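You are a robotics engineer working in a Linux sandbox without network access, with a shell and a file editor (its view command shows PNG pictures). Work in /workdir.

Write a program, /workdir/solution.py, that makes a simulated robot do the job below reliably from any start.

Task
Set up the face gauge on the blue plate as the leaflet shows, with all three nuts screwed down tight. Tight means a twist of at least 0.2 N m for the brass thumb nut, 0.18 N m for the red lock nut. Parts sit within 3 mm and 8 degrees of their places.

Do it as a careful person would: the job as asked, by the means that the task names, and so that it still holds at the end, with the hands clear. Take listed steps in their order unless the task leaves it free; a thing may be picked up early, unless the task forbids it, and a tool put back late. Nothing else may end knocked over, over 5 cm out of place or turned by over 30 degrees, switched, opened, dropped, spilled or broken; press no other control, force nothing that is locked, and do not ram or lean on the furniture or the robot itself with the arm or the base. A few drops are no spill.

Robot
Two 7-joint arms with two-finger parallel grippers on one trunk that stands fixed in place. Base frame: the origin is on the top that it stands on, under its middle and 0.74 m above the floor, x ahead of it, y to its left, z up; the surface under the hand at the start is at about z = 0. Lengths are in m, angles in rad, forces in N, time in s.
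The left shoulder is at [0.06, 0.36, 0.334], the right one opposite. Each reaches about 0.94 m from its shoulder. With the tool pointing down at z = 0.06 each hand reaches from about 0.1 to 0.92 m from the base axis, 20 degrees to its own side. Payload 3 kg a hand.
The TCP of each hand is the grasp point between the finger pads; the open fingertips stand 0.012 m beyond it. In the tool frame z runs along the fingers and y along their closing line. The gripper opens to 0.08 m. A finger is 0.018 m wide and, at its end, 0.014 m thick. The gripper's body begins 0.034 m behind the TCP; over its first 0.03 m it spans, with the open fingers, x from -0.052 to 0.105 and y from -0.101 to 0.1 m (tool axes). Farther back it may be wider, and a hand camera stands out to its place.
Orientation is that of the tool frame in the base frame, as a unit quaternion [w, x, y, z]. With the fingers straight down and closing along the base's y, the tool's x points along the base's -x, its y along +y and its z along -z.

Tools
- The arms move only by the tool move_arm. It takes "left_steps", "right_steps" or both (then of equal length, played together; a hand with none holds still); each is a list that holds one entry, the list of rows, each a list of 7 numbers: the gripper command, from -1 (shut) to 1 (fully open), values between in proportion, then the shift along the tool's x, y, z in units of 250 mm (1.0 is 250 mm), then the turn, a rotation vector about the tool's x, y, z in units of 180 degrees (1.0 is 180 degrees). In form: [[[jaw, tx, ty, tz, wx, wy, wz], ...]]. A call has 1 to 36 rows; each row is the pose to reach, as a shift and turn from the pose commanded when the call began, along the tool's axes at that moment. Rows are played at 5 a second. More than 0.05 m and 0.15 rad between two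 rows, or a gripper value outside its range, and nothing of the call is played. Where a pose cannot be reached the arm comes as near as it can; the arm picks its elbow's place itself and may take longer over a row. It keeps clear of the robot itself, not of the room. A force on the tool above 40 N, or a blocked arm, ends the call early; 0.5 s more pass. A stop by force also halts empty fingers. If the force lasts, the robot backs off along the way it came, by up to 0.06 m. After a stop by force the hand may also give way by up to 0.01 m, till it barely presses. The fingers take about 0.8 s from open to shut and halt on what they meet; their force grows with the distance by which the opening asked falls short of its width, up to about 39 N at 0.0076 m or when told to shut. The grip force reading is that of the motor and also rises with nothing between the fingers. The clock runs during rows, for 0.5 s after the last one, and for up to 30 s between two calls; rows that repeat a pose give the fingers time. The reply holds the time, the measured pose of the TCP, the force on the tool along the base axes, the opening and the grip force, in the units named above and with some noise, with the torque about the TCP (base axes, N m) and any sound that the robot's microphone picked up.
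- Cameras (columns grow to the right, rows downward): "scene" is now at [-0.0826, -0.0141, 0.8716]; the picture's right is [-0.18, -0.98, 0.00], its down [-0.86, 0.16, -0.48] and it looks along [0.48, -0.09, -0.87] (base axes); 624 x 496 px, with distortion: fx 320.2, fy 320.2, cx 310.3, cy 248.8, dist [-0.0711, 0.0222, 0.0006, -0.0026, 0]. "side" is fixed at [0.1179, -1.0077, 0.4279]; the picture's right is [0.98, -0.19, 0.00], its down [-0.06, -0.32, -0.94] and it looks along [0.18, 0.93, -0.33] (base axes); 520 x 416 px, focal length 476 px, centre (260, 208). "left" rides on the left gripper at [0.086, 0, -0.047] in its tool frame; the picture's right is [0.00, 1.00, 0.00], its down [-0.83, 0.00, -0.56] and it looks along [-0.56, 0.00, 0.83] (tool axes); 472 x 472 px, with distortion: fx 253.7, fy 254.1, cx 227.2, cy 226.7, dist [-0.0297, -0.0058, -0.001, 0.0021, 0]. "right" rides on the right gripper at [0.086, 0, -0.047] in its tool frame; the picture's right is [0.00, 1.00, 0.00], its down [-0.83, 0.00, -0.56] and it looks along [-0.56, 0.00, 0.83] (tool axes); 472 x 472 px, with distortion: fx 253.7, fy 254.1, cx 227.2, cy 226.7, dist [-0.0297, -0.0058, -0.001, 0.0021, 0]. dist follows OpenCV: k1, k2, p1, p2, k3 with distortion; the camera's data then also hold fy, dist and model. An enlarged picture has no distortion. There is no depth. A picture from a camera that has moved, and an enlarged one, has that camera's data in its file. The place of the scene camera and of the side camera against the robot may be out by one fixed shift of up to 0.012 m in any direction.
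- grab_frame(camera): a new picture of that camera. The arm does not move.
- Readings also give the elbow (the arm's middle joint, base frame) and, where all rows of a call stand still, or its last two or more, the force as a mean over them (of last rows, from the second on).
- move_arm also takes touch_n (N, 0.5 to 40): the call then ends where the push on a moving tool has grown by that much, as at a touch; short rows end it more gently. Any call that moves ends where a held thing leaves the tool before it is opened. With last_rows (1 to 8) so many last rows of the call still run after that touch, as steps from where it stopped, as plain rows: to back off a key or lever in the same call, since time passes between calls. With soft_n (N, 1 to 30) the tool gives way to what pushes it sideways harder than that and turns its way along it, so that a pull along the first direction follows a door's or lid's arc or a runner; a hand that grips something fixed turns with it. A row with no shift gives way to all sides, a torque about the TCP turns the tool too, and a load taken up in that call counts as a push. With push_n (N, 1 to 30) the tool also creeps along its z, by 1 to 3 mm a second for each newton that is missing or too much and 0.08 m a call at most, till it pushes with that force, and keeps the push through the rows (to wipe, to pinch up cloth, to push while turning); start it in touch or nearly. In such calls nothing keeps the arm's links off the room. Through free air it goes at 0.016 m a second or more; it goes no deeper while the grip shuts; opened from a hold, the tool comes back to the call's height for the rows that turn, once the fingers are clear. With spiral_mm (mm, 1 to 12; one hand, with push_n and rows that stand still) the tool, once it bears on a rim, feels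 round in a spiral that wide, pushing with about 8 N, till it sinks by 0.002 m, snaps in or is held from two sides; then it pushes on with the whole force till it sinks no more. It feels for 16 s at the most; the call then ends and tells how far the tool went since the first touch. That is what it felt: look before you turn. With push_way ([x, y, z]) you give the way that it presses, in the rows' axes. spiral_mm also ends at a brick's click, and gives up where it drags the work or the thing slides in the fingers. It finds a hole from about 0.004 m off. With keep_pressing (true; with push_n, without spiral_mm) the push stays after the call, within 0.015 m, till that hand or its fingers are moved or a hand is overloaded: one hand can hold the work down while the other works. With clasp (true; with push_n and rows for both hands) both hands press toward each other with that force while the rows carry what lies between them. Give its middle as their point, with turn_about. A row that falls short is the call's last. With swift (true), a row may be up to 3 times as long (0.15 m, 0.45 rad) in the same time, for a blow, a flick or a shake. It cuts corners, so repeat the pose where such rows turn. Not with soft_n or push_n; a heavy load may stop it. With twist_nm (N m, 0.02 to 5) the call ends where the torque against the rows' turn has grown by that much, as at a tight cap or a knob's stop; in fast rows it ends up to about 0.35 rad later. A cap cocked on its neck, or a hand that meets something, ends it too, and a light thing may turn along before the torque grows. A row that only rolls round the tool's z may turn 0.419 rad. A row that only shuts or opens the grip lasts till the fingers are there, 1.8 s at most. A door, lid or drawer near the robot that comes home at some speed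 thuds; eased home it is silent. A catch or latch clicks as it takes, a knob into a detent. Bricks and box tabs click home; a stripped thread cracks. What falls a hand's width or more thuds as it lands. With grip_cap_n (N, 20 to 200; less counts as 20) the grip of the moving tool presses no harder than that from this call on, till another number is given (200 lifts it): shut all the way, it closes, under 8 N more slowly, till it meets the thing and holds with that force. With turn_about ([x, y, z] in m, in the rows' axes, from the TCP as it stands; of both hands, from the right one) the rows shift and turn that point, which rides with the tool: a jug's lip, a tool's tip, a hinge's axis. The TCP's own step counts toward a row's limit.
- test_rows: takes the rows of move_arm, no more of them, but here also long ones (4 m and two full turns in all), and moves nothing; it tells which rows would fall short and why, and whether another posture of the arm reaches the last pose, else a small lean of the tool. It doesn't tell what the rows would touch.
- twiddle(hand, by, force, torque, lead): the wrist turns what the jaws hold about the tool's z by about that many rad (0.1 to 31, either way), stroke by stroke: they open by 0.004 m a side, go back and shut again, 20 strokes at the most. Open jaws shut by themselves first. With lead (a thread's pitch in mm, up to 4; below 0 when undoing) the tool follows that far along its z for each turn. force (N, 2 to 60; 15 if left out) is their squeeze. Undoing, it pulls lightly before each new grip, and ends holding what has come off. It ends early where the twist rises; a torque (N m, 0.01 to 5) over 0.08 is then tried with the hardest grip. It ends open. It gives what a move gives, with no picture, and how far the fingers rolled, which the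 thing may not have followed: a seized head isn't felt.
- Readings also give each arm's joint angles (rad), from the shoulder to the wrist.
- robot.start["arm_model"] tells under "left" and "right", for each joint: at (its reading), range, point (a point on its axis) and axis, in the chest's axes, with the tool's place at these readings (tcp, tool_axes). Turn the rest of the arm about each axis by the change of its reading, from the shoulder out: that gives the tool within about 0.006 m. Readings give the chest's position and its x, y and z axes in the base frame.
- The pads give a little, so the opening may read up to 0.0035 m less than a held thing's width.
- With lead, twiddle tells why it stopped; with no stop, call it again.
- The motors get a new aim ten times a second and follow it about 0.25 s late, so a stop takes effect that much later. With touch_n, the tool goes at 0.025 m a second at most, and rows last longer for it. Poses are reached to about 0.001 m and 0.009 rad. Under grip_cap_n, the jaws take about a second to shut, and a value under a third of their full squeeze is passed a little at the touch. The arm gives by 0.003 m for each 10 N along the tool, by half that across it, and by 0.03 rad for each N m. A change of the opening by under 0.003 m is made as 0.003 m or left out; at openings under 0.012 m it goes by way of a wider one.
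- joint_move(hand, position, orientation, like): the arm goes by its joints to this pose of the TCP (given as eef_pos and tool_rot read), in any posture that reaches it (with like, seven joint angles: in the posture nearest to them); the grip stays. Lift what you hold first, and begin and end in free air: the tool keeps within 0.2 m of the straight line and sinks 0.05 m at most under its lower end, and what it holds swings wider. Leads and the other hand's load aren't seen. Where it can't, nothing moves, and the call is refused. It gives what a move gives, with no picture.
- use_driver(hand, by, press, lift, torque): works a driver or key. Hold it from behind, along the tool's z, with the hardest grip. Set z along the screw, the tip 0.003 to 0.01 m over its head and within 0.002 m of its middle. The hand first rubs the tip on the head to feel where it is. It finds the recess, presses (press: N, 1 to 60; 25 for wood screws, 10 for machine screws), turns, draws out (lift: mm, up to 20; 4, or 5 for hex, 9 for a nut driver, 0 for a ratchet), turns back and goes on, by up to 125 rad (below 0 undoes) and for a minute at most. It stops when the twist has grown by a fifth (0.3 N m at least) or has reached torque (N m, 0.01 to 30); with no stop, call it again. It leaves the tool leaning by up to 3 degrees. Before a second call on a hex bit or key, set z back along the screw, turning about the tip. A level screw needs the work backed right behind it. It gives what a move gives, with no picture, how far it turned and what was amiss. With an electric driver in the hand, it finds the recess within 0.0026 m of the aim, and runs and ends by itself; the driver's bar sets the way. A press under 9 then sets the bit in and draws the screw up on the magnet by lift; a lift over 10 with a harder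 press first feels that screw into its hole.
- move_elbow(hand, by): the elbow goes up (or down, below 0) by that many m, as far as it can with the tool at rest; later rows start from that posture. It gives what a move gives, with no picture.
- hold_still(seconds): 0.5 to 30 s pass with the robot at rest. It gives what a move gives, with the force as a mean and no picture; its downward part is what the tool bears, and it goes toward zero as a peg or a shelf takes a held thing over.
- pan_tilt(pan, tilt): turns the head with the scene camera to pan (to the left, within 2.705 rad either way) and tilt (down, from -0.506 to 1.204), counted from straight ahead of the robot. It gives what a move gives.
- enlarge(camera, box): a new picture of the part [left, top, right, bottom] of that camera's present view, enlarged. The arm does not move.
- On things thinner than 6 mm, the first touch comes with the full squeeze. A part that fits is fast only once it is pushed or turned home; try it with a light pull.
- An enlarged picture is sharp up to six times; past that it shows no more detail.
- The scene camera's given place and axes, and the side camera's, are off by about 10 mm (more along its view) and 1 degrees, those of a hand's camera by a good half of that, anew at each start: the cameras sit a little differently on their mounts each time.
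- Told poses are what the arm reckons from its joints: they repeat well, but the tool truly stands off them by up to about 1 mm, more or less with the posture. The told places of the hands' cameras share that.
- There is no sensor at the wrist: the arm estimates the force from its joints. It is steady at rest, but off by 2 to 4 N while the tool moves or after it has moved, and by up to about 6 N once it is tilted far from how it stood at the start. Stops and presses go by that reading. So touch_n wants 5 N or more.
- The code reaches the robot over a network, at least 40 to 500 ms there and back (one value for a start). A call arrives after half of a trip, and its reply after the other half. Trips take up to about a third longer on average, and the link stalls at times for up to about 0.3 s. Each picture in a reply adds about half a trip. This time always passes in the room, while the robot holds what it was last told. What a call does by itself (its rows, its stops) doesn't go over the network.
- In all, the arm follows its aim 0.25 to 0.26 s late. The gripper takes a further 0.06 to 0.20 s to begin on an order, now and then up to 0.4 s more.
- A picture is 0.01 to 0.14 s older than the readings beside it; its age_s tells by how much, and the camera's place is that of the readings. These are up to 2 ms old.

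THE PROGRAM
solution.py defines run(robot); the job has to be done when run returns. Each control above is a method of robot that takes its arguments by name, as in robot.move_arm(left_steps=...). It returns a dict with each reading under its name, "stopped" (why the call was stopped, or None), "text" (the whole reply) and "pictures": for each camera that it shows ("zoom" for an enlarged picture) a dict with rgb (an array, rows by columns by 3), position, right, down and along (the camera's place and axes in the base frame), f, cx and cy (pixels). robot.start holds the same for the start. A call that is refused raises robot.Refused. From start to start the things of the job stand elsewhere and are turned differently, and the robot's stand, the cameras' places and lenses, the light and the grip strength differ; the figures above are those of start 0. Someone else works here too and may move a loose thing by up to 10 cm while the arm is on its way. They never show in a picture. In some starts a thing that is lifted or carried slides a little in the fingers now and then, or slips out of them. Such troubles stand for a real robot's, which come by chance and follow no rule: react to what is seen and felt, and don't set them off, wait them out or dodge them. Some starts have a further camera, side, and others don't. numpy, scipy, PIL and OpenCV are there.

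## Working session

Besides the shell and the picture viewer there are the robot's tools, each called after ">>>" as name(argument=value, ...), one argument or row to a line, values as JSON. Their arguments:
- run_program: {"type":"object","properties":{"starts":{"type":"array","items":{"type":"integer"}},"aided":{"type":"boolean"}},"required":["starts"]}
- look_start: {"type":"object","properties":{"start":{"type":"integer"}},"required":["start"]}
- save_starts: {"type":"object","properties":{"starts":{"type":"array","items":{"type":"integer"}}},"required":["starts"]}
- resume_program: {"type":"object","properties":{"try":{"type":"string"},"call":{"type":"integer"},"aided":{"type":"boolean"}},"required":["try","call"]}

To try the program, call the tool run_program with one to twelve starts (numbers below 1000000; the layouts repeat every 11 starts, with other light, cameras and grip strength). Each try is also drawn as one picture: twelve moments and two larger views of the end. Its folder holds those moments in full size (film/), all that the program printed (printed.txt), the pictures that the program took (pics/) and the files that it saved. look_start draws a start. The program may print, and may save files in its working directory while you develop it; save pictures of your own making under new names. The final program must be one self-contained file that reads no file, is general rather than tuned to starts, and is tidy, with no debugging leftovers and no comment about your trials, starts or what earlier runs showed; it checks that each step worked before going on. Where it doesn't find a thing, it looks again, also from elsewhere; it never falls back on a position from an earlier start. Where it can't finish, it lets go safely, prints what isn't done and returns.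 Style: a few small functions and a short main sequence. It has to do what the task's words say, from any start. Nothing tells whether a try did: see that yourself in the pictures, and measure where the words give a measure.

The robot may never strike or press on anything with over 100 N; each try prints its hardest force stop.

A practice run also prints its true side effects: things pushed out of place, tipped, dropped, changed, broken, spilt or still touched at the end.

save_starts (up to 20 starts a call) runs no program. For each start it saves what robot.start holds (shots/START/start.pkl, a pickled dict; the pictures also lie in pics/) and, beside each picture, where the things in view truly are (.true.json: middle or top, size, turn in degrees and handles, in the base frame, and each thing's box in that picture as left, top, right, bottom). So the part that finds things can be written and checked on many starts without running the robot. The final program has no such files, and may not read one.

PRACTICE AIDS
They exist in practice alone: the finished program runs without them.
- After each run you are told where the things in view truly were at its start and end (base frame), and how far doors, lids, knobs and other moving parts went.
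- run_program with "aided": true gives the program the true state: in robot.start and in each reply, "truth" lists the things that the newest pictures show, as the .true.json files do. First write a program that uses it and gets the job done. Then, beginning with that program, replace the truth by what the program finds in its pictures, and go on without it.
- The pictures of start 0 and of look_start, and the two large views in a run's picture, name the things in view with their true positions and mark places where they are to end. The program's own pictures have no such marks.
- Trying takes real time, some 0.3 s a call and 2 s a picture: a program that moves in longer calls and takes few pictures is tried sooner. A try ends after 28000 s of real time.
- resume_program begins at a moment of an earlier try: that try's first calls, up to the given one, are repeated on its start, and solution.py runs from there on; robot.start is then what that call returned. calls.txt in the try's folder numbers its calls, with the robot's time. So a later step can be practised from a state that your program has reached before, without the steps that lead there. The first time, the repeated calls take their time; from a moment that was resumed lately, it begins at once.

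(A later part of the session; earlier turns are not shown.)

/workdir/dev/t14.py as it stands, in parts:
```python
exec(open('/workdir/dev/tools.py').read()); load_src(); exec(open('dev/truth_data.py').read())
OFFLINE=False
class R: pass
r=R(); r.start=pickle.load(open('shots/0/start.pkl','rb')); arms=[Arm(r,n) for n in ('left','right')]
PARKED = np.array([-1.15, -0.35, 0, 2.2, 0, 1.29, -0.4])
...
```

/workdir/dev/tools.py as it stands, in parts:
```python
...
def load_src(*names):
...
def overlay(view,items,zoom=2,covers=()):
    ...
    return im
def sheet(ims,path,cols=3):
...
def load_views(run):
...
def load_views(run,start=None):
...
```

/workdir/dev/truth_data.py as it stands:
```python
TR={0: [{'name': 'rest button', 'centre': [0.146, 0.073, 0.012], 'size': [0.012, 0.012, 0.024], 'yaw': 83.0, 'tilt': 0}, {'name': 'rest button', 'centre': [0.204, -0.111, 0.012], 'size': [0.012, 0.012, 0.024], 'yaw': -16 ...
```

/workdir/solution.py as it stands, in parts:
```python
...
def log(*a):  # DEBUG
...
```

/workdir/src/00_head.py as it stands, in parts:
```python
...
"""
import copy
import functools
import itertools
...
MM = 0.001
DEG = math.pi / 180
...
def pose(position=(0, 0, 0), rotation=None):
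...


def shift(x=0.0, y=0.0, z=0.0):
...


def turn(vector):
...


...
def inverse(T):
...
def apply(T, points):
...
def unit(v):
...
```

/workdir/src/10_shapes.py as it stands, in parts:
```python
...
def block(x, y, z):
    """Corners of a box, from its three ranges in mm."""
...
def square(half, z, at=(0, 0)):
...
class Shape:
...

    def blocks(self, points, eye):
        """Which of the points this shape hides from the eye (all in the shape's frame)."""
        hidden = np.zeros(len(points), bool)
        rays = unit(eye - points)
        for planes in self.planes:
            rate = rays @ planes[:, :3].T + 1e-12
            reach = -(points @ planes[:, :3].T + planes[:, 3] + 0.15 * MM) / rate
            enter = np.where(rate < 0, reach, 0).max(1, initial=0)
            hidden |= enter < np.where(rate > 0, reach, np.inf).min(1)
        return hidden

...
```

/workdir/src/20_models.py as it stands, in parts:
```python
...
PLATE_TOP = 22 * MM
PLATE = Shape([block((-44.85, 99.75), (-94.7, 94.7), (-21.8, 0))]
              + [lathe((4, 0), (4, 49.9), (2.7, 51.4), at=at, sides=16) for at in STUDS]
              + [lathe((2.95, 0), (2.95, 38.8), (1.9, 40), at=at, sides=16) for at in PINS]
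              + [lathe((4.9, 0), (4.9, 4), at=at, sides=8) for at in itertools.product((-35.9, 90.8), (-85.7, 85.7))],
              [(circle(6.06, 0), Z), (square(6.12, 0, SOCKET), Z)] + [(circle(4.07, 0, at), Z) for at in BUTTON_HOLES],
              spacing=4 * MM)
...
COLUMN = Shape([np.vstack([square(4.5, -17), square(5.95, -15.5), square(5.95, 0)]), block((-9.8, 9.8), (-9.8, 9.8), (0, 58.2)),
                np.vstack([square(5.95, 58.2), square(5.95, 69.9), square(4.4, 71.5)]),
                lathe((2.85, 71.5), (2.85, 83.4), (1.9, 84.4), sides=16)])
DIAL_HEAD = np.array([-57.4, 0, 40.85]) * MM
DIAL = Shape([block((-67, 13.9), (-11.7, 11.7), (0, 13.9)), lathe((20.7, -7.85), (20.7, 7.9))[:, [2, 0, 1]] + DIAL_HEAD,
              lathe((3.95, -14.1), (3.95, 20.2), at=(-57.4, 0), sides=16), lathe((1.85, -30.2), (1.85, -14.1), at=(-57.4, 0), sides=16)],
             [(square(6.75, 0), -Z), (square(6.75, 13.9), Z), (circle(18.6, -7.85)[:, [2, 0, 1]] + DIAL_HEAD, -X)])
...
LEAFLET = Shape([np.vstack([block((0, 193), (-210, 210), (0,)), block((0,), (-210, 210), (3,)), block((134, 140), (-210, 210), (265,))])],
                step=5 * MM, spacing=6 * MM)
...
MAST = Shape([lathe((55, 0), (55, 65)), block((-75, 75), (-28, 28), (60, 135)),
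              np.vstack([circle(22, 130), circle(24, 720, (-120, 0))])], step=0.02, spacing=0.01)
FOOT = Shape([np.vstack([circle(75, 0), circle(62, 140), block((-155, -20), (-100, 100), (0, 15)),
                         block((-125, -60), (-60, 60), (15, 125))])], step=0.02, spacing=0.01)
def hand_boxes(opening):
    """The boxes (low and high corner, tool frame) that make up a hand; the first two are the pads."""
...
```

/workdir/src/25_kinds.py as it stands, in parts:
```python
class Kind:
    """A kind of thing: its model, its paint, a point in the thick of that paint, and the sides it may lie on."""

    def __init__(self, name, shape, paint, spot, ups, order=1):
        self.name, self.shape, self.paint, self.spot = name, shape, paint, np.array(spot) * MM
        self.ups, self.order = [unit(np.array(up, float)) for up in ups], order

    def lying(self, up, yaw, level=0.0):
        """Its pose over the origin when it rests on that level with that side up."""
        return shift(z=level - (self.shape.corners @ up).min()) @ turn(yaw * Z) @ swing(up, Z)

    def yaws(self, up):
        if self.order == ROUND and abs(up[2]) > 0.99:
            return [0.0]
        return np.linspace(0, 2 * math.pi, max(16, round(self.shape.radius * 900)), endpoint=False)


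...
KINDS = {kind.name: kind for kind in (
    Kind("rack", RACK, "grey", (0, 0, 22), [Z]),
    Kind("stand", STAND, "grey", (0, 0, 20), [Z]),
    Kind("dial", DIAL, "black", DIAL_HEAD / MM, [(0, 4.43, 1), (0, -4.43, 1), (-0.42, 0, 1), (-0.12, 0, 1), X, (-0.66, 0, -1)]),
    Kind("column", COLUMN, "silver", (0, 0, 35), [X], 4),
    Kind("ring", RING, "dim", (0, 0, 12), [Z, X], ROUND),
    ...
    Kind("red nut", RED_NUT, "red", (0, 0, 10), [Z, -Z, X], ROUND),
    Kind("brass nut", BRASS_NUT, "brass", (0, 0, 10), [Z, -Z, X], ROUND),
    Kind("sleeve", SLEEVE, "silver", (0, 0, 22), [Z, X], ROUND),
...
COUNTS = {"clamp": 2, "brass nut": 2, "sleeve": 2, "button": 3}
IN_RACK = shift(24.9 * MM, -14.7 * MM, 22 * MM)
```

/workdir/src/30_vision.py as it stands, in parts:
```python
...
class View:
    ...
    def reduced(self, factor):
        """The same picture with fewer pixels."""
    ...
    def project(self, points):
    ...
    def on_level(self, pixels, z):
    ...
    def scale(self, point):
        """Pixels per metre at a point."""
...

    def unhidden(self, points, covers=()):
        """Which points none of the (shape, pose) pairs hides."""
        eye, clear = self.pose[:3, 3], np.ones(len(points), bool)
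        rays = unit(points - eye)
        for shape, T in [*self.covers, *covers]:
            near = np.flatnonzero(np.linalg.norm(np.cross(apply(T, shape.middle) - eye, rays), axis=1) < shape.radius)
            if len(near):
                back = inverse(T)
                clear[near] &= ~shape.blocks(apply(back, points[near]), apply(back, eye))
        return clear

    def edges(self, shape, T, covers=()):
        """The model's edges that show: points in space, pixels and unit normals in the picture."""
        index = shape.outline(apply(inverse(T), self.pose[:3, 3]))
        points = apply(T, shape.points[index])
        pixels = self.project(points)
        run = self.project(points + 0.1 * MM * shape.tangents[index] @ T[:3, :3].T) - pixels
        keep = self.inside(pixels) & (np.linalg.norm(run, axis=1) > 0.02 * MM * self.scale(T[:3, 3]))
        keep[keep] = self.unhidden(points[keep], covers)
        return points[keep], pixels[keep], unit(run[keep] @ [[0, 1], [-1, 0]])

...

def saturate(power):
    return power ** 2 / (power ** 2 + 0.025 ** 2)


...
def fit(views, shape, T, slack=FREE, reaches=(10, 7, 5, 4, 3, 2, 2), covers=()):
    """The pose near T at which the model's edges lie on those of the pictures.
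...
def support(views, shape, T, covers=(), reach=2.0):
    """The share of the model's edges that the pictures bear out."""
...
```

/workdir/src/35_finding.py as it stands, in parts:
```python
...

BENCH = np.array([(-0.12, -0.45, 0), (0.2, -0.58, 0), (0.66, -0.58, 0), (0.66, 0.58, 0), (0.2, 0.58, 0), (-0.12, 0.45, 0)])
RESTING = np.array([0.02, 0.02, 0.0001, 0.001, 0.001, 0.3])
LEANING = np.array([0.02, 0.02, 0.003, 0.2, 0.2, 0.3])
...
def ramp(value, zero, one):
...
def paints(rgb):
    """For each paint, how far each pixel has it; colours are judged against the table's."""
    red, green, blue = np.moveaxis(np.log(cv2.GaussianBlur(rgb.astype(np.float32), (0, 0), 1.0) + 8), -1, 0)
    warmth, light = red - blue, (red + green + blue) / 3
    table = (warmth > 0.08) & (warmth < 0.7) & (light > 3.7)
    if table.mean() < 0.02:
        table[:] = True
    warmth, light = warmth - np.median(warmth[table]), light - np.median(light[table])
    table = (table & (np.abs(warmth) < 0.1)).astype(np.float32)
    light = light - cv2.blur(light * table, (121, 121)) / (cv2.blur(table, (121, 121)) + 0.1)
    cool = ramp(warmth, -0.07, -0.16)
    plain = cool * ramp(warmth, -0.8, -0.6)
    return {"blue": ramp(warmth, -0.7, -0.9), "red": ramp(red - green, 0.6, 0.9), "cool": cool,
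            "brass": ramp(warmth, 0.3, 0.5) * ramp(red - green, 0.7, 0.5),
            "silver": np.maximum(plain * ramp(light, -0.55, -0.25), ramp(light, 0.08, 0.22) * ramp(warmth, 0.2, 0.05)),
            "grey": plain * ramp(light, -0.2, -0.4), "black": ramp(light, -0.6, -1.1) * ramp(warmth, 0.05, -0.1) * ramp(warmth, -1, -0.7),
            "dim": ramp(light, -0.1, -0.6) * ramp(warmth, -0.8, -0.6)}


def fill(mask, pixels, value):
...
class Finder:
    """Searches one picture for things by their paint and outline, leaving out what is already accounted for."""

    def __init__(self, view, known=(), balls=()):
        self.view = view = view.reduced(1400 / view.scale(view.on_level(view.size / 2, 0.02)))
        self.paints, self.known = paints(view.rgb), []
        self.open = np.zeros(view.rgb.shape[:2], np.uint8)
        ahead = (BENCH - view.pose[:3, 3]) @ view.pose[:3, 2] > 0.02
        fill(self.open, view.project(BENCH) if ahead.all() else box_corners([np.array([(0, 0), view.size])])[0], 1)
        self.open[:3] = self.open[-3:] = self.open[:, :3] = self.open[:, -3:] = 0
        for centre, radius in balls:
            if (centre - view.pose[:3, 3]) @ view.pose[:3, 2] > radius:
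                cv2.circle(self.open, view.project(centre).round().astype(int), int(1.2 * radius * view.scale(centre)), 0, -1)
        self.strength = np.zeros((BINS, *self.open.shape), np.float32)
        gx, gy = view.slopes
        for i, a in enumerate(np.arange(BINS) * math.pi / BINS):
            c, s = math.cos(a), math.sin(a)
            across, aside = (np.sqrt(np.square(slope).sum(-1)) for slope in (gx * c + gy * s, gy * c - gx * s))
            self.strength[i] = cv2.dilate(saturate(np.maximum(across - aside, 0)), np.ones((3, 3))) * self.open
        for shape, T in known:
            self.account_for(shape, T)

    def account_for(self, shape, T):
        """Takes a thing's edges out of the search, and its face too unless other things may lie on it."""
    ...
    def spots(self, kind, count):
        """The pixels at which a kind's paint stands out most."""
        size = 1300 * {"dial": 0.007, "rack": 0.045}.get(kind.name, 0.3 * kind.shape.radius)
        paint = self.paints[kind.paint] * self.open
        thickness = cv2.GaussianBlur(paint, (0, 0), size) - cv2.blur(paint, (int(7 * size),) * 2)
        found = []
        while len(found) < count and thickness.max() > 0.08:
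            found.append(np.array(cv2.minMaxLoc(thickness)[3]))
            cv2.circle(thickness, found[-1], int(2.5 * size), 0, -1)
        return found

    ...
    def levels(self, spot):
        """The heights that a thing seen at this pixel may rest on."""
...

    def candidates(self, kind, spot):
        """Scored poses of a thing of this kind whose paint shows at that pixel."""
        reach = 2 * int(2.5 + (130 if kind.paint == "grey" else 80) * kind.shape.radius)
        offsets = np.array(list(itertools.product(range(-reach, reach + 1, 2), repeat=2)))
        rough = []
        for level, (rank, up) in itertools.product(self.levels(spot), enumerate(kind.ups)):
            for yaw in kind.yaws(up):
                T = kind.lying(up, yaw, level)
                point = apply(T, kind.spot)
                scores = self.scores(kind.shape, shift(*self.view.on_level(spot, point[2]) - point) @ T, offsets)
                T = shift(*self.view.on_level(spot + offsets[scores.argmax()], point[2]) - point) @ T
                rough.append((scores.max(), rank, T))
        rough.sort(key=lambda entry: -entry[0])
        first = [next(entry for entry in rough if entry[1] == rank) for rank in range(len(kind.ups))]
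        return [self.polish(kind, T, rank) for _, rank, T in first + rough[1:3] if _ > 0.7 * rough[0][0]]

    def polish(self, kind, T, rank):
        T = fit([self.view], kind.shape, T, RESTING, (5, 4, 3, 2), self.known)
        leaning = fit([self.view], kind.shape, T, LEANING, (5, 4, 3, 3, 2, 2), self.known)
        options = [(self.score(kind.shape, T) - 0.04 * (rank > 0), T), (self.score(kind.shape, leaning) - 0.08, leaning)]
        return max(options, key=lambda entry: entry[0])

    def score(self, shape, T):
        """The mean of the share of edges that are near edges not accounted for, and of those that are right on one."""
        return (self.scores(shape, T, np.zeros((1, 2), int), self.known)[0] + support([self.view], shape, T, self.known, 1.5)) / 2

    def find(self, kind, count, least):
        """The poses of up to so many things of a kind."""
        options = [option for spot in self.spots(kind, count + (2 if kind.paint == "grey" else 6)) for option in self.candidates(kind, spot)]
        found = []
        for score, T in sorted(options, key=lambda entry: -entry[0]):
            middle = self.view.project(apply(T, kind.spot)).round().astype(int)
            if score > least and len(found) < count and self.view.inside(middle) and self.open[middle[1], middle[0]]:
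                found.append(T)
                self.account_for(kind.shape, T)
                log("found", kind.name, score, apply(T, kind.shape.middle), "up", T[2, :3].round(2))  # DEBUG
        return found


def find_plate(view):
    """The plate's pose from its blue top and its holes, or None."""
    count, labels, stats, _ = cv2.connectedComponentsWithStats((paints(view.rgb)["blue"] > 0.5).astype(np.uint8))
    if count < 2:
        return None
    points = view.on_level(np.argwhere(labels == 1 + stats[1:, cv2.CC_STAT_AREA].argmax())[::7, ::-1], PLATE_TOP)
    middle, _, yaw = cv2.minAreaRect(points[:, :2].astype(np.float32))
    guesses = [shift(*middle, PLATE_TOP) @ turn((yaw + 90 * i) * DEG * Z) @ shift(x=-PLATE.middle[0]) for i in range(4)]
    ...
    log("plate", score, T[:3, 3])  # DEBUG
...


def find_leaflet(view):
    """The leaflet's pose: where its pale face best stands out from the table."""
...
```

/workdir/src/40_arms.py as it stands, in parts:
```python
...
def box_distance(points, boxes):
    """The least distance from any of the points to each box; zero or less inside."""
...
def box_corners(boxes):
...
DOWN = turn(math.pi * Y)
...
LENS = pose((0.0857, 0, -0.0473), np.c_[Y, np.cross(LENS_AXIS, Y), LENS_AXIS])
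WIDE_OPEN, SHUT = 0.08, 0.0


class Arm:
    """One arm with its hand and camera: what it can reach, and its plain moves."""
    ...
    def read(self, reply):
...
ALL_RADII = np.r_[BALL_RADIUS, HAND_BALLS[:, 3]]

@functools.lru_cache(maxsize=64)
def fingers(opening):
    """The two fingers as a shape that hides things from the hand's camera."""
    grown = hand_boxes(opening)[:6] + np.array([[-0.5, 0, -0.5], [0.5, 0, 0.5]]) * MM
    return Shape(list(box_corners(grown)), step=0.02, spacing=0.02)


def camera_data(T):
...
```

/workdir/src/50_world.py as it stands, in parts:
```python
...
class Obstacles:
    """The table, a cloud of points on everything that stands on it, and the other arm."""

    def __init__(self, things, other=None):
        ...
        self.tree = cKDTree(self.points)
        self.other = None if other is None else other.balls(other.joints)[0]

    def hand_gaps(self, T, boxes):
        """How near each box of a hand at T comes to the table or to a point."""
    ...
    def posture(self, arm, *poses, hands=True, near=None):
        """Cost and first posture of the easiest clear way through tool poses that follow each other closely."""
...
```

View /workdir/view/a.png

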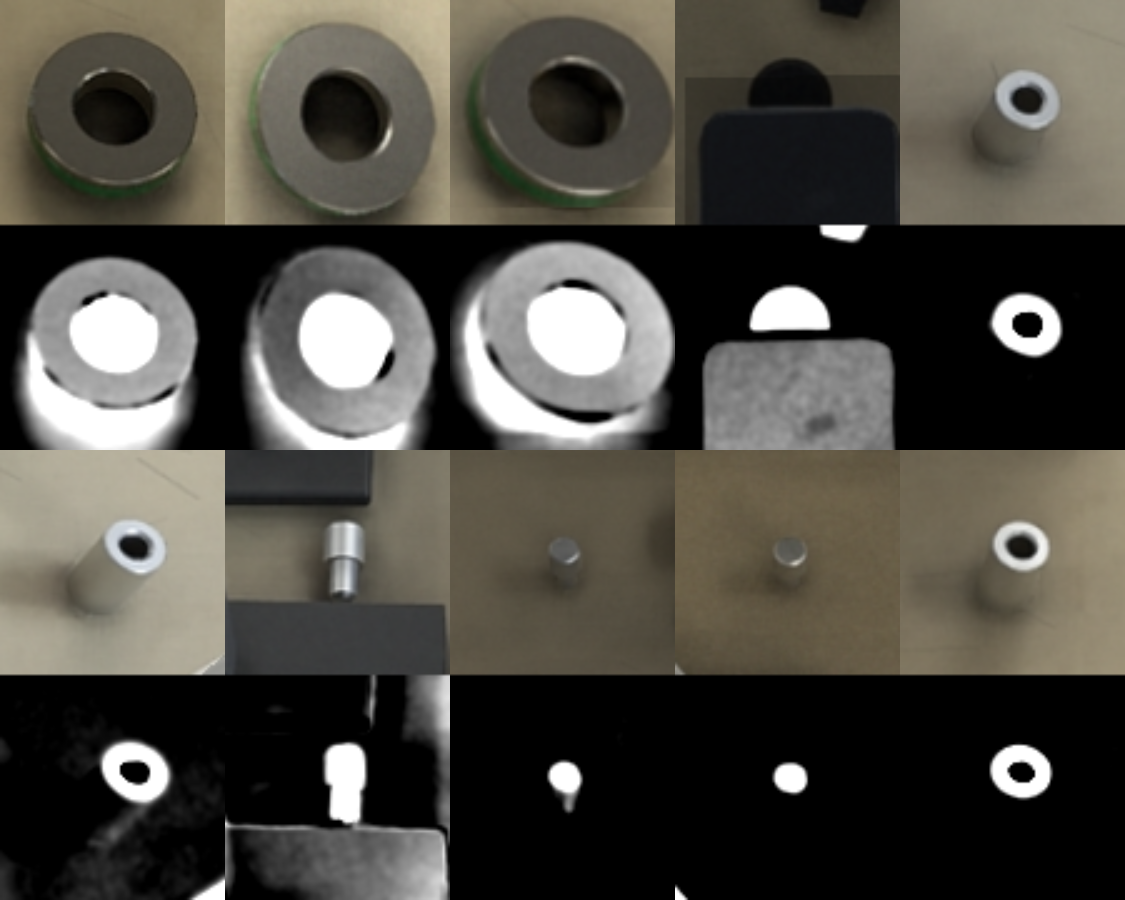

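```bash
cd /workdir && python - <<'EOF'
p='src/10_shapes.py'; s=open(p).read()
s=s.replace('''    def blocks(self, points, eye):''','''    def distance(self, points):
        """About how far the points are from the shape; below zero inside it."""
        return np.min([(points @ planes[:, :3].T + planes[:, 3]).max(1) for planes in self.planes], 0)

    def blocks(self, points, eye):''')
s+='''

def clearance(shape, T, others):
    """About how near a shape at T comes to any of the (shape, pose) pairs; below zero if they overlap."""
    gaps = [other.distance(apply(inverse(place) @ T, shape.cloud)).min() for other, place in others
            if np.linalg.norm(apply(T, shape.middle) - apply(place, other.middle)) < shape.radius + other.radius + 0.03]
    return min(gaps, default=0.03)
'''
open(p,'w').write(s)

p='src/25_kinds.py'; s=open(p).read()
s=s.replace('''    """A kind of thing: its model, its paint, a point in the thick of that paint, and the sides it may lie on."""

    def __init__(self, name, shape, paint, spot, ups, order=1):
        self.name, self.shape, self.paint, self.spot = name, shape, paint, np.array(spot) * MM
        self.ups, self.order = [unit(np.array(up, float)) for up in ups], order
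''','''    """A kind of thing: its model, its paint, the sides it may lie on, and how many turns about z leave it the same."""

    def __init__(self, name, shape, paint, ups, order=1):
        self.name, self.shape, self.paint = name, shape, paint
        self.ups, self.order = [unit(np.array(up, float)) for up in ups], order

    def spot(self, T):
        """A point in the thick of its paint, as seen from above."""
        if self.shape is DIAL:
            return apply(T, DIAL_HEAD)
        middle, top = apply(T, self.shape.middle), apply(T, self.shape.corners)[:, 2].max()
        return np.r_[middle[:2], top - MM if self.paint == "silver" else (middle[2] + top) / 2]
''')
import re
s=s.replace('"grey", (0, 0, 22), ','"grey", ').replace('"grey", (0, 0, 20), ','"grey", ').replace('DIAL_HEAD / MM, ','')
s=re.sub(r'", \(0, 0, \d+\), \[','", [',s)
open(p,'w').write(s)

p='src/35_finding.py'; s=open(p).read()
s=s.replace("(-0.12, -0.45, 0)","(-0.09, -0.45, 0)").replace("(-0.12, 0.45, 0)","(-0.09, 0.45, 0)")
a=s.index("    def candidates("); b=s.index("def find_plate")
s=s[:a]+'''    def candidates(self, kind, spot):
        """Scored poses of a thing of this kind whose paint shows at that pixel."""
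        rough = []
        for level, (rank, up) in itertools.product(self.levels(spot), enumerate(kind.ups)):
            yaws = kind.yaws(up)
            reach = 2 * int(self.zoom * (2.5 + (130 if kind.paint == "grey" else 80 if len(yaws) > 1 else 240) * kind.shape.radius))
            offsets = np.array(list(itertools.product(range(-reach, reach + 1, 2), repeat=2)))
            for yaw in yaws:
                T = kind.lying(up, yaw, level)
                point = kind.spot(T)
                scores = self.scores(kind.shape, shift(*self.view.on_level(spot, point[2]) - point) @ T, offsets)
                T = shift(*self.view.on_level(spot + offsets[scores.argmax()], point[2]) - point) @ T
                rough.append((scores.max(), (level, rank), T))
        rough.sort(key=lambda entry: -entry[0])
        firsts = {side: i for i, (_, side, _) in reversed(list(enumerate(rough)))}
        return [option for i in {*firsts.values(), 1, 2} if i < len(rough) and rough[i][0] > max(0.3, 0.7 * rough[0][0])
                for option in self.polished(kind, rough[i][2], 0.04 * sum(np.sign(rough[i][1])))]

    def polished(self, kind, T, doubt):
        """Scored poses close to T: at rest on its level, and leaning if there is something to lean on."""
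        options = [(fit([self.view], kind.shape, T, RESTING, (5, 4, 3, 2), self.known), doubt)]
        if clearance(kind.shape, options[0][0], self.known) < 5 * MM:
            options.append((fit([self.view], kind.shape, options[0][0], LEANING, (5, 4, 3, 3, 2, 2), self.known), 0.08))
        return [(self.score(kind, T) - doubt, T) for T, doubt in options if clearance(kind.shape, T, self.known) > -4 * MM]

    def score(self, kind, T):
        """How well a thing at T agrees with edges not yet accounted for, with the very edges, and with the paint."""
        fresh = self.scores(kind.shape, T, np.zeros((1, 2), int), self.known)[0]
        return (fresh + support([self.view], kind.shape, T, self.known, 1.5)) / 2 - 0.3 * self.spill(kind, T)

    def spill(self, kind, T):
        """The share of a thing's paint, in and round its outline, that lies outside of it."""
        outlines = [self.view.project(apply(T, corners)) for corners in kind.shape.solids]
        low = np.clip(np.vstack(outlines).min(0).astype(int) - 10, 0, self.view.size - 1)
        high = np.clip(np.vstack(outlines).max(0).astype(int) + 10, low + 1, self.view.size)
        paint = (self.paints[kind.paint] * self.open)[low[1]:high[1], low[0]:high[0]] if kind.paint != "dim" else np.zeros(1)
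        mask = np.zeros(paint.shape, np.uint8)
        if kind.paint == "dim":
            return 0.0
        for outline in outlines:
            fill(mask, outline - low, 1)
        inner, outer = ((paint * cv2.dilate(mask, np.ones((size, size)))).sum() for size in (3, 15))
        return 1 - inner / (outer + 1)

    def find(self, kind, count, least):
        """Up to so many things of a kind, as (score, pose)."""
        spots = self.spots(kind, count + (2 if kind.paint == "grey" else 8))
        options = [option for spot in spots for option in self.candidates(kind, spot)]
        found = []
        for score, T in sorted(options, key=lambda entry: -entry[0]):
            if score > least and len(found) < count and clearance(kind.shape, T, self.known) > -4 * MM and self.score(kind, T) > least:
                found.append((score, T))
                self.account_for(kind.shape, T)
                log("found", kind.name, score, apply(T, kind.shape.middle), "up", T[2, :3].round(2))  # DEBUG
        return found


'''+s[b:]
s=s.replace('''    def __init__(self, view, known=(), balls=()):
        self.view = view = view.reduced(1400 / view.scale(view.on_level(view.size / 2, 0.02)))
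''','''    def __init__(self, view, known=(), balls=(), zoom=1):
        self.view = view = view.reduced(zoom * 1400 / view.scale(view.on_level(view.size / 2, 0.02)))
        self.zoom = view.scale(view.on_level(view.size / 2, 0.02)) / 1300
''').replace("size = 1300 * {","size = 1300 * self.zoom * {")
open(p,'w').write(s)
p='src/20_models.py'; s=open(p).read()
print(s[s.index('PLATE = '):][:900])
EOF
cat > dev/t11.py <<'EOF'
exec(open('/workdir/dev/tools.py').read()); load_src(); exec(open('dev/truth_data.py').read())
OFFLINE=False
class R: pass
r=R(); r.start=pickle.load(open('shots/0/start.pkl','rb')); arms=[Arm(r,n) for n in ('left','right')]
PARKED = np.array([-1.15, -0.35, 0, 2.2, 0, 1.29, -0.4])
balls=[b for a in arms for b in zip(a.balls(PARKED)[0],ALL_RADII)]
NAME={'rest button':'button','centring pilot':'pilot','green-banded ring':'ring','riser sleeve':'sleeve','strap clamp':'clamp','square column':'column','dial gauge':'dial','brass thumb nut':'brass nut','red lock nut':'red nut','dial stand':'stand'}
ims=[]
for n in map(int,sys.argv[2:]):
    t0=time.time(); v=load_views(int(sys.argv[1]),n)[1]
    T=find_plate(v); st=[t for t in TR[n%11] if t['name']=='dial stand'][0]['centre']; P=shift(st[0]-.13,st[1]-.2,PLATE_TOP); v.pose=P@inverse(T)@v.pose
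    Lf=find_leaflet(v)
    known=[(MAST,np.eye(4))]+[(FOOT,a.foot) for a in arms]+[(PLATE,P),(LEAFLET,Lf)]
    F=Finder(v,known,balls); out=[]; tm={}
    for least,(name,kind) in itertools.product((0.6,0.35),KINDS.items()):
        miss=COUNTS.get(name,1)-sum(k==name for k,*_ in out)
        if not miss: continue
        if name=='column':
            T=fit([v],COLUMN,[T for k,_,T in out if k=='rack'][0]@IN_RACK,RESTING,(4,3,2),F.known); out.append((name,1,T)); F.account_for(COLUMN,T); continue
        res=F.find(kind,miss,least)
        out+=[(name,s,T) for s,T in res]; tm[name]=tm.get(name,[])+[round(float(s),2) for s,_ in res]
    C=[(k,apply(T,KINDS[k].shape.middle),T,s) for k,s,T in out]; errs=[]; used=set()
    for t in TR[n%11]:
        if t['name'] not in NAME: continue
        m=[(np.linalg.norm(c[:2]-t['centre'][:2]),i,c,T) for i,(k,c,T,s) in enumerate(C) if k==NAME[t['name']]]
        d,i,c,T=min(m,key=lambda e:e[0]) if m else (1,0,0,0)
        if d>0.015: errs.append(('MISS',t['name'],t['centre'])); continue
        tilt=math.acos(T[2,2])/DEG; used.add(i)
        if d>0.006 or abs(tilt-t['tilt'])>8: errs.append((t['name'],t['centre'],c.round(3).tolist(),round(tilt),t['tilt']))
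    errs+=[('FALSE',k,c.round(3).tolist(),round(float(s),2)) for i,(k,c,T,s) in enumerate(C) if i not in used and k!='rack']
    print(n,round(time.time()-t0),'s',' '.join(','.join(str(int(100*x)) for x in l) for l in tm.values()),errs)
    ims.append(overlay(v,F.known,zoom=1))
sheet([i[:800,150:1200] for i in ims[:4]],'view/a%d.png'%(n%2),2)
EOF
cat > dev/all11.sh <<'EOF'
(python dev/t11.py 9 110 111 112 113 114 115 > /tmp/o1 2>&1 &  python dev/t11.py 9 116 117 118 119 120 > /tmp/o2 2>&1; wait); cat /tmp/o1 /tmp/o2
EOF
OMP_NUM_THREADS=1 bash dev/all11.sh
```

```text
PLATE = Shape([block((-44.85, 99.75), (-94.7, 94.7), (-21.8, 0))]
              + [lathe((4, 0), (4, 49.9), (2.7, 51.4), at=at, sides=16) for at in STUDS]
              + [lathe((2.95, 0), (2.95, 38.8), (1.9, 40), at=at, sides=16) for at in PINS]
              + [lathe((4.9, 0), (4.9, 4), at=at, sides=8) for at in itertools.product((-35.9, 90.8), (-85.7, 85.7))],
              [(circle(6.06, 0), Z), (square(6.12, 0, SOCKET), Z)] + [(circle(4.07, 0, at), Z) for at in BUTTON_HOLES],
              spacing=4 * MM)

# The parts stand in their frames as they do on the plate; z = 0 is the face that they rest on there.
BUTTON = Shape([lathe((2.7, -12), (3.95, -10.75), (3.95, 0)), lathe((6.03, 0), (6.03, 11.2), (5.2, 12))], step=MM, spacing=2 * MM)
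PILOT = Shape([lathe((3.9, -15.4), (5.9, -13.4), (5.9, 0)), lathe((12.23, 0), (12.23, 31.4), (9.8, 33.9))])
RING = Shape([lathe((25.3, 0), (26.05, 0.7
110 30 s 88 76 74 79 86,84 69 85 82,82 71,68 64,63,54 [('rest button', [0.353, 0.063, 0.006], [0.352, 0.062, 0.012], 0, 90)]
111 21 s 90 74 68  90,80 82 86 84,81 77,67 64,56,52 [('MISS', 'green-banded ring', [0.132, -0.081, 0.008])]
112 21 s 89 75 75  91,88 84 82 82,78 66,66 73,67,61 [('MISS', 'green-banded ring', [0.275, -0.127, 0.008])]
113 19 s 84 75 73  79,78 73 81 83,81 72,69 64,55,50 [('MISS', 'green-banded ring', [0.181, -0.348, 0.008])]
114 19 s 89 75 65 75 86,80 82 84 80,78 64,64 82,62,56 []
115 20 s 87 75 65 76 82,77  80 83,80 60,57 76,60,59 [('MISS', 'centring pilot', [0.089, 0.002, 0.025]), ('strap clamp', [0.154, -0.019, 0.006], [0.154, -0.019, 0.005], 180, 0)]
116 21 s 90 77 76 75 88,85 84 81 80,78 63,61 73,70,56 []
117 22 s 87 73 69  81,79 84 86 83,81 67,64 77,76,68 [('MISS', 'green-banded ring', [-0.024, -0.18, 0.008]), ('strap clamp', [0.251, -0.235, 0.006], [0.251, -0.234, 0.005], 180, 0)]
118 19 s 89 74 71 69 89,87 82 85 81,81 68,59 77,72,64 []
119 23 s 85 71 75 78 84,75 78 81 79,77 70,69 74,72,70 []
120 21 s 87 70 68 77 83,81 68 82 80,80 78,69 68,65,56 []
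```

```bash
cd /workdir && python - <<'EOF'
p='src/35_finding.py'; s=open(p).read()
s=s.replace('''            "dim": ramp(light, -0.1, -0.6) * ramp(warmth, -0.8, -0.6)}''','''            "steel": ramp(warmth, -0.03, -0.12) * ramp(warmth, -0.8, -0.6)}''')
s=s.replace(''' if kind.paint != "dim" else np.zeros(1)''','').replace('''        if kind.paint == "dim":
            return 0.0
''','')
s=s.replace('''paint = (self.paints[kind.paint] * self.open)[low[1]:high[1], low[0]:high[0]]''','''window = np.s_[low[1]:high[1], low[0]:high[0]]
        paint = self.paints[kind.paint][window] * self.open[window]''')
open(p,'w').write(s)
p='src/25_kinds.py'; s=open(p).read(); s=s.replace('"dim"','"steel"'); open(p,'w').write(s)
EOF
OMP_NUM_THREADS=1 bash dev/all11.sh
```

```text
110 25 s 88 76 74  86,84 69 85 82,82 71,68 64,63,54 [('rest button', [0.353, 0.063, 0.006], [0.352, 0.062, 0.012], 0, 90), ('MISS', 'green-banded ring', [0.447, -0.401, 0.008])]
111 13 s 90 74 68 78 90,80 82 86 84,81 77,67 64,56,52 []
112 14 s 89 75 75 78 91,88 84 82 82,78 66,66 73,67,61 []
113 12 s 84 75 73  79,78 73 81 83,81 72,69 64,55,50 [('MISS', 'green-banded ring', [0.181, -0.348, 0.008])]
114 14 s 89 75 65 75 86,80 82 84 80,78 64,64 82,62,56 []
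115 13 s 87 75 65 74 82,77  80 83,80 60,57 76,60,59 [('MISS', 'centring pilot', [0.089, 0.002, 0.025]), ('strap clamp', [0.154, -0.019, 0.006], [0.154, -0.019, 0.005], 180, 0)]
116 19 s 90 77 76 74 88,85 84 81 80,78 63,61 73,70,56 []
117 14 s 87 73 69 47 81,79 84 86 83,81 67,64 77,76,68 [('strap clamp', [0.251, -0.235, 0.006], [0.251, -0.234, 0.005], 180, 0)]
118 14 s 89 74 71  89,87 82 85 81,81 68,59 77,72,64 [('MISS', 'green-banded ring', [0.457, -0.031, 0.008])]
119 14 s 85 71 75  84,75 78 81 79,77 70,69 74,72,70 [('MISS', 'green-banded ring', [0.22, -0.359, 0.008])]
120 14 s 87 70 68 72 83,81 68 82 80,80 78,69 68,65,56 []
```

```bash
cd /workdir && python - <<'EOF'
p='src/35_finding.py'; s=open(p).read()
s=s.replace(''',
            "steel": ramp(warmth, -0.03, -0.12) * ramp(warmth, -0.8, -0.6)}''','}')
s=s.replace('''        for shape, T in known:
''','''        self.paints["mirror"] = np.square(self.strength.max(0))
        for shape, T in known:
''')
s=s.replace('''{"dial": 0.007, "rack": 0.045}''','''{"dial": 0.007, "rack": 0.045, "ring": 0.014}''')
s=s.replace("thickness.max() > 0.08","thickness.max() > 0.05")
open(p,'w').write(s)
p='src/25_kinds.py'; s=open(p).read(); s=s.replace('"steel"','"mirror"'); open(p,'w').write(s)
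EOF
OMP_NUM_THREADS=1 bash dev/all11.sh
```

```text
110 21 s 88 76 74 71 86,84 69 85 82,82 71,68 64,63,54 [('rest button', [0.353, 0.063, 0.006], [0.352, 0.062, 0.012], 0, 90)]
111 12 s 90 74 68 70 90,80 82 86 84,81 77,67 64,56,52 []
112 14 s 89 75 75 70 91,88 84 82 82,78 66,66 73,67,61 []
113 13 s 84 75 73 71 79,78 73 81 83,81 72,69 64,55,50 []
114 15 s 89 75 65 67 86,80 82 84 80,78 64,64 82,62,56 []
115 15 s 87 75 65 70 82,77  80 83,80 60,57 76,60,59 [('MISS', 'centring pilot', [0.089, 0.002, 0.025]), ('strap clamp', [0.154, -0.019, 0.006], [0.154, -0.019, 0.005], 180, 0)]
116 14 s 90 77 76 66 88,85 84 81 80,78 63,61 73,70,56 []
117 13 s 87 73 69 67 81,79 84 86 83,81 67,64 77,76,68 [('strap clamp', [0.251, -0.235, 0.006], [0.251, -0.234, 0.005], 180, 0)]
118 13 s 89 74 71 62 89,87 82 85 81,81 68,59 77,72,64 []
119 15 s 85 71 75 69 84,75 78 81 79,77 70,69 74,72,70 []
120 15 s 87 70 68 68 83,81 68 82 80,80 78,69 68,65,56 []
```

```bash
cd /workdir
cat > src/55_grips.py <<'EOF'


# ---------------------------------------------------------------- grips

Grip = collections.namedtuple("Grip", "tool width cost")
# Where a kind may be pinched, in mm: a frame whose y is the closing line, the width there, the x and z ranges
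# of the faces that the pads meet, and the x and z values at which the pads may be set on them.
ACROSS, FLATWISE = np.eye(4), turn(math.pi / 2 * X)
PINCHES = {
    "button": [(ACROSS, 12.06, (0, 0), (0, 11.2), [0], [-5, 6, 8, 10]), (ACROSS, 7.9, (0, 0), (-10.7, 0), [0], [-9.5, -5.5])],
    "pilot": [(ACROSS, 24.46, (0, 0), (0, 31.4), [0], [1, 8, 16, 22, 28])],
    "ring": [(ACROSS, 52.1, (0, 0), (0.7, 14.5), [0], [6.5, 9])],
    "sleeve": [(ACROSS, 18.04, (0, 0), (0, 27.4), [0], [3, 10, 16, 19, 23])],
    "brass nut": [(ACROSS, 26.2, (0, 0), (3.7, 14.2), [0], [6, 9, 10, 12])],
    "red nut": [(ACROSS, 25.2, (0, 0), (3.7, 14.2), [0], [6, 9, 10, 12])],
    "clamp": [(ACROSS, 21.7, (-28.8, 14.3), (0, 11), [-20, -8, 4], [5, 6, 9]),
              (shift(z=5.5 * MM) @ FLATWISE, 11, (-28.8, 14.3), (-10.8, 10.8), [-22, 6], [0])],
    "column": [(ACROSS, 19.6, (-9.8, 9.8), (0, 58.2), [0], [10, 29, 48, 52])],
    "dial": [(pose(DIAL_HEAD) @ turn(math.pi / 2 * Z), 15.75, (-14, 14), (-14, 14), [-6, 0, 6], [0, 6]),
             (ACROSS, 23.4, (-67, 13.9), (0, 13.9), [-35, -22, -10], [4, 7])]}


@functools.cache
def grips(kind):
    """The ways to hold a kind, as tool poses in its frame, with a cost that is low for a firm hold."""
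    found = []
    for frame, width, xs, zs, at_x, at_z in PINCHES[kind.name]:
        face = apply(frame, block(np.linspace(*xs, 1 + 20 * (xs[0] < xs[1])), [0], np.linspace(*zs, 41)))
        depths = (7.5, 2) if kind.name in ("pilot", "sleeve", "dial") else (7.5,)
        flips = (0, math.pi) if kind.order == 1 else (0,)
        for x, z, pitch, flip, aside, depth in itertools.product(at_x, at_z, range(-165, 181, 15), flips, (0, -4, 4), depths):
            G = frame @ shift(x * MM, 0, z * MM) @ turn(pitch * DEG * Y) @ DOWN @ turn(flip * Z) @ shift(aside * MM, 0, -depth * MM)
            held = apply(inverse(G), face)
            held = held[(np.abs(held[:, 0]) < 8.5 * MM) & (np.abs(held[:, 2] - 2.5 * MM) < 9 * MM)]
            spread = math.sqrt(held.var(0).sum()) if len(held) else 0
            if spread > 0.9 * MM and box_distance(apply(inverse(G), kind.shape.cloud), hand_boxes((width + 7) * MM)[2:]).min() > 3 * MM:
                if box_distance(apply(inverse(G), kind.shape.cloud), hand_boxes((width + 0.6) * MM)[:2]).min() > 0:
                    lever = np.linalg.norm(apply(G, held.mean(0)) - kind.shape.middle)
                    found.append(Grip(G, width * MM, 4 * MM / spread + (held[:, 0].mean() / (4 * MM)) ** 2 + (lever / 0.03) ** 2))
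    return sorted(found, key=lambda grip: grip.cost)


def symmetries(kind):
    return np.array([turn(2 * math.pi * i / kind.order * Z) for i in range(kind.order)])


Hold = collections.namedtuple("Hold", "cost arm grip tool joints play")
LOOK_BACK, LIFT = 0.08, 0.07


class Station:
    """A place where a part is to be taken or left, in any of some poses, and the holds that work there."""

    def __init__(self, bench, thing, poses, depth=0.0, taking=False, turning=False, without=()):
        self.thing, self.poses, self.depth, self.taking, self.turning = thing, np.array(poses), depth, taking, turning
        self.covers = bench.solids(thing, *without)
        self.obstacles = {arm: Obstacles(self.covers, bench.other(arm).balls(PARKED)[0]) for arm in bench.arms}
        self.reaches, self.fits = {}, {}

    def way(self, T):
        """Tool poses on the way in to T, the farthest first."""
        if self.taking:
            return [T @ shift(z=-back) for back in (LOOK_BACK, 0.05, 0.03, 0.015, 0)]
        return [shift(z=up) @ T for up in np.linspace(self.depth + LIFT, 0, 6)]

    def tilts(self, grip):
        """For each pose, the cost of the tool's lean; infinite where the hand would be in the table."""
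        tools = self.poses @ grip.tool
        lowest = (tools[:, 2, :3] @ hand_corners(grip.width).T).min(1) + tools[:, 2, 3]
        leans = np.arccos(np.clip(-tools[:, 2, 2], -1, 1))
        return np.where((lowest > 0.6 * MM) & (leans < (0.1 if self.turning else 1.6)), np.square(leans / 0.5), np.inf)

    def squeeze(self, T, width):
        """The cost of the narrow gaps round a hand at T and on its way, and how much wider the jaws may open."""
        key = (T.tobytes(), width)
        if key not in self.fits:
            options = [(self.narrowness(T, width, 8 * MM), 8 * MM)]
            if options[0][0] > 1 and not self.turning:
                options.append((self.narrowness(T, width, 4.5 * MM) + 1, 4.5 * MM))
            self.fits[key] = min(options)
        return self.fits[key]

    def narrowness(self, T, width, play):
        boxes = hand_boxes(width + play)
        boxes[0, 0, 1], boxes[1, 1, 1] = width / 2, -width / 2
        wanted, least = (np.where(np.arange(len(boxes)) < 2, *pair) * MM for pair in ((3, 9), (0.8, 2)))
        poses = self.way(T)[::-1] + [shift(z=up) @ T for up in (0.02, 0.04, LIFT) if self.taking and T[2, 2] > -0.99]
        poses += [T @ turn(a * DEG * Z) for a in range(15, 360, 15) if self.turning]
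        gaps, obstacles = wanted, next(iter(self.obstacles.values()))
        for place in poses:
            gaps = np.minimum(gaps, obstacles.hand_gaps(place, boxes))
            if (gaps < least).any():
                return np.inf
        shortfall = np.square(1 - gaps / wanted)
        return 4 * shortfall[:2].max() + 6 * shortfall[2:].max()

    def reach(self, arm, T, exact=False):
        """Cost and first posture of an arm's way to T, or None; poses that are much the same share one answer."""
        key = (arm, tuple((T[:3, 3] / 0.015).round()), tuple((T[:3, :3] / 0.05).round().ravel()))
        if exact or key not in self.reaches:
            way = self.way(T)
            found = self.obstacles[arm].posture(arm, way[0], way[2], T)
            if found:
                cost, joints = found
                cost += 0.04 * np.square(joints - arm.joints).sum() + self.turning * joints[6] ** 2
                if self.taking:
                    points = apply(self.thing.pose, self.thing.shape.cloud[::5])
                    cost += 4 * (1 - unhidden(points, (way[0] @ LENS)[:3, 3], self.covers).mean())
                found = cost, joints
            self.reaches[key] = found
        return self.reaches[key]

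    def hold(self, arm, grip, limit=np.inf):
        """The best hold with this arm and grip, or None if none costs less than the limit."""
        best, tilts = None, self.tilts(grip)
        for i in np.argsort(tilts):
            if tilts[i] >= limit:
                break
            T = self.poses[i] @ grip.tool
            key_known = self.reach(arm, T) if len(self.reaches) > 400 else True
            if not key_known:
                continue
            narrow, play = self.squeeze(T, grip.width)
            found = self.reach(arm, T) if tilts[i] + narrow < limit else None
            if found and tilts[i] + narrow + found[0] < limit:
                limit = tilts[i] + narrow + found[0]
                best = Hold(limit, arm, grip, T, found[1], play)
        return best
EOF
python - <<'EOF'
p='/workdir/src/55_grips.py'; s=open(p).read()
s=s.replace('''            key_known = self.reach(arm, T) if len(self.reaches) > 400 else True
            if not key_known:
                continue
''','')
open(p,'w').write(s)
p='/workdir/src/00_head.py'; s=open(p).read()
s=s.replace("import copy\n","import collections\nimport copy\n"); open(p,'w').write(s)
p='/workdir/src/30_vision.py'; s=open(p).read()
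a=s.index("    def unhidden("); b=s.index("    def edges(")
s=s[:a]+s[b:]
s=s.replace("keep[keep] = self.unhidden(points[keep], covers)","keep[keep] = unhidden(points[keep], self.pose[:3, 3], [*self.covers, *covers])")
s=s.replace('''def saturate(power):''','''def unhidden(points, eye, covers):
    """Which points none of the (shape, pose) pairs hides from the eye."""
    clear, rays = np.ones(len(points), bool), unit(points - eye)
    for shape, T in covers:
        near = np.flatnonzero(np.linalg.norm(np.cross(apply(T, shape.middle) - eye, rays), axis=1) < shape.radius)
        if len(near):
            back = inverse(T)
            clear[near] &= ~shape.blocks(apply(back, points[near]), apply(back, eye))
    return clear


def saturate(power):''')
open(p,'w').write(s)
p='/workdir/src/50_world.py'; s=open(p).read()
s=s.replace("self.other = None if other is None else other.balls(other.joints)[0]","self.other = other")
s=s.replace("and the other arm.\"\"\"","and the balls of the other arm.\"\"\"")
open(p,'w').write(s)
p='/workdir/src/40_arms.py'; s=open(p).read()
s=s.replace('''WIDE_OPEN, SHUT = 0.08, 0.0
''','''WIDE_OPEN, SHUT = 0.08, 0.0
PARKED = np.array([-1.15, -0.35, 0, 2.2, 0, 1.29, -0.4])
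''')
s=s.replace('''@functools.lru_cache(maxsize=64)
def fingers''','''@functools.lru_cache(maxsize=64)
def hand_corners(opening):
    return box_corners(hand_boxes(opening + 4 * MM)).reshape(-1, 3)


@functools.lru_cache(maxsize=64)
def fingers''')
open(p,'w').write(s)
EOF
cat > dev/t15.py <<'EOF'
exec(open('/workdir/dev/tools.py').read()); load_src()
for n in PINCHES:
    t=time.time(); g=grips(KINDS[n]); print(n,len(g),round(time.time()-t,1),[round(x.cost,2) for x in g[::len(g)//6]])
EOF
OMP_NUM_THREADS=1 python dev/t15.py | sed 's/np.float64//g'
```

```text
button 287 0.2 [(1.24), (1.42), (1.96), (2.28), (2.69), (3.67), (6.26)]
pilot 661 0.4 [(0.61), (0.82), (1.04), (1.38), (1.79), (2.53), (4.34)]
ring 144 0.1 [(1.04), (1.1), (1.39), (1.64), (2.12), (2.3)]
sleeve 720 0.3 [(0.58), (0.79), (0.91), (1.26), (1.65), (2.44)]
brass nut 288 0.1 [(1.29), (1.37), (1.73), (2.17), (2.47), (3.01)]
red nut 288 0.1 [(1.29), (1.37), (1.73), (2.17), (2.47), (3.01)]
clamp 1434 0.9 [(0.54), (0.73), (0.85), (0.98), (1.29), (1.6)]
column 201 0.2 [(0.58), (0.72), (0.91), (1.05), (1.15), (1.42), (1.74)]
dial 1946 5.5 [(0.68), (1.0), (1.5), (2.37), (2.61), (2.79), (3.41)]
```

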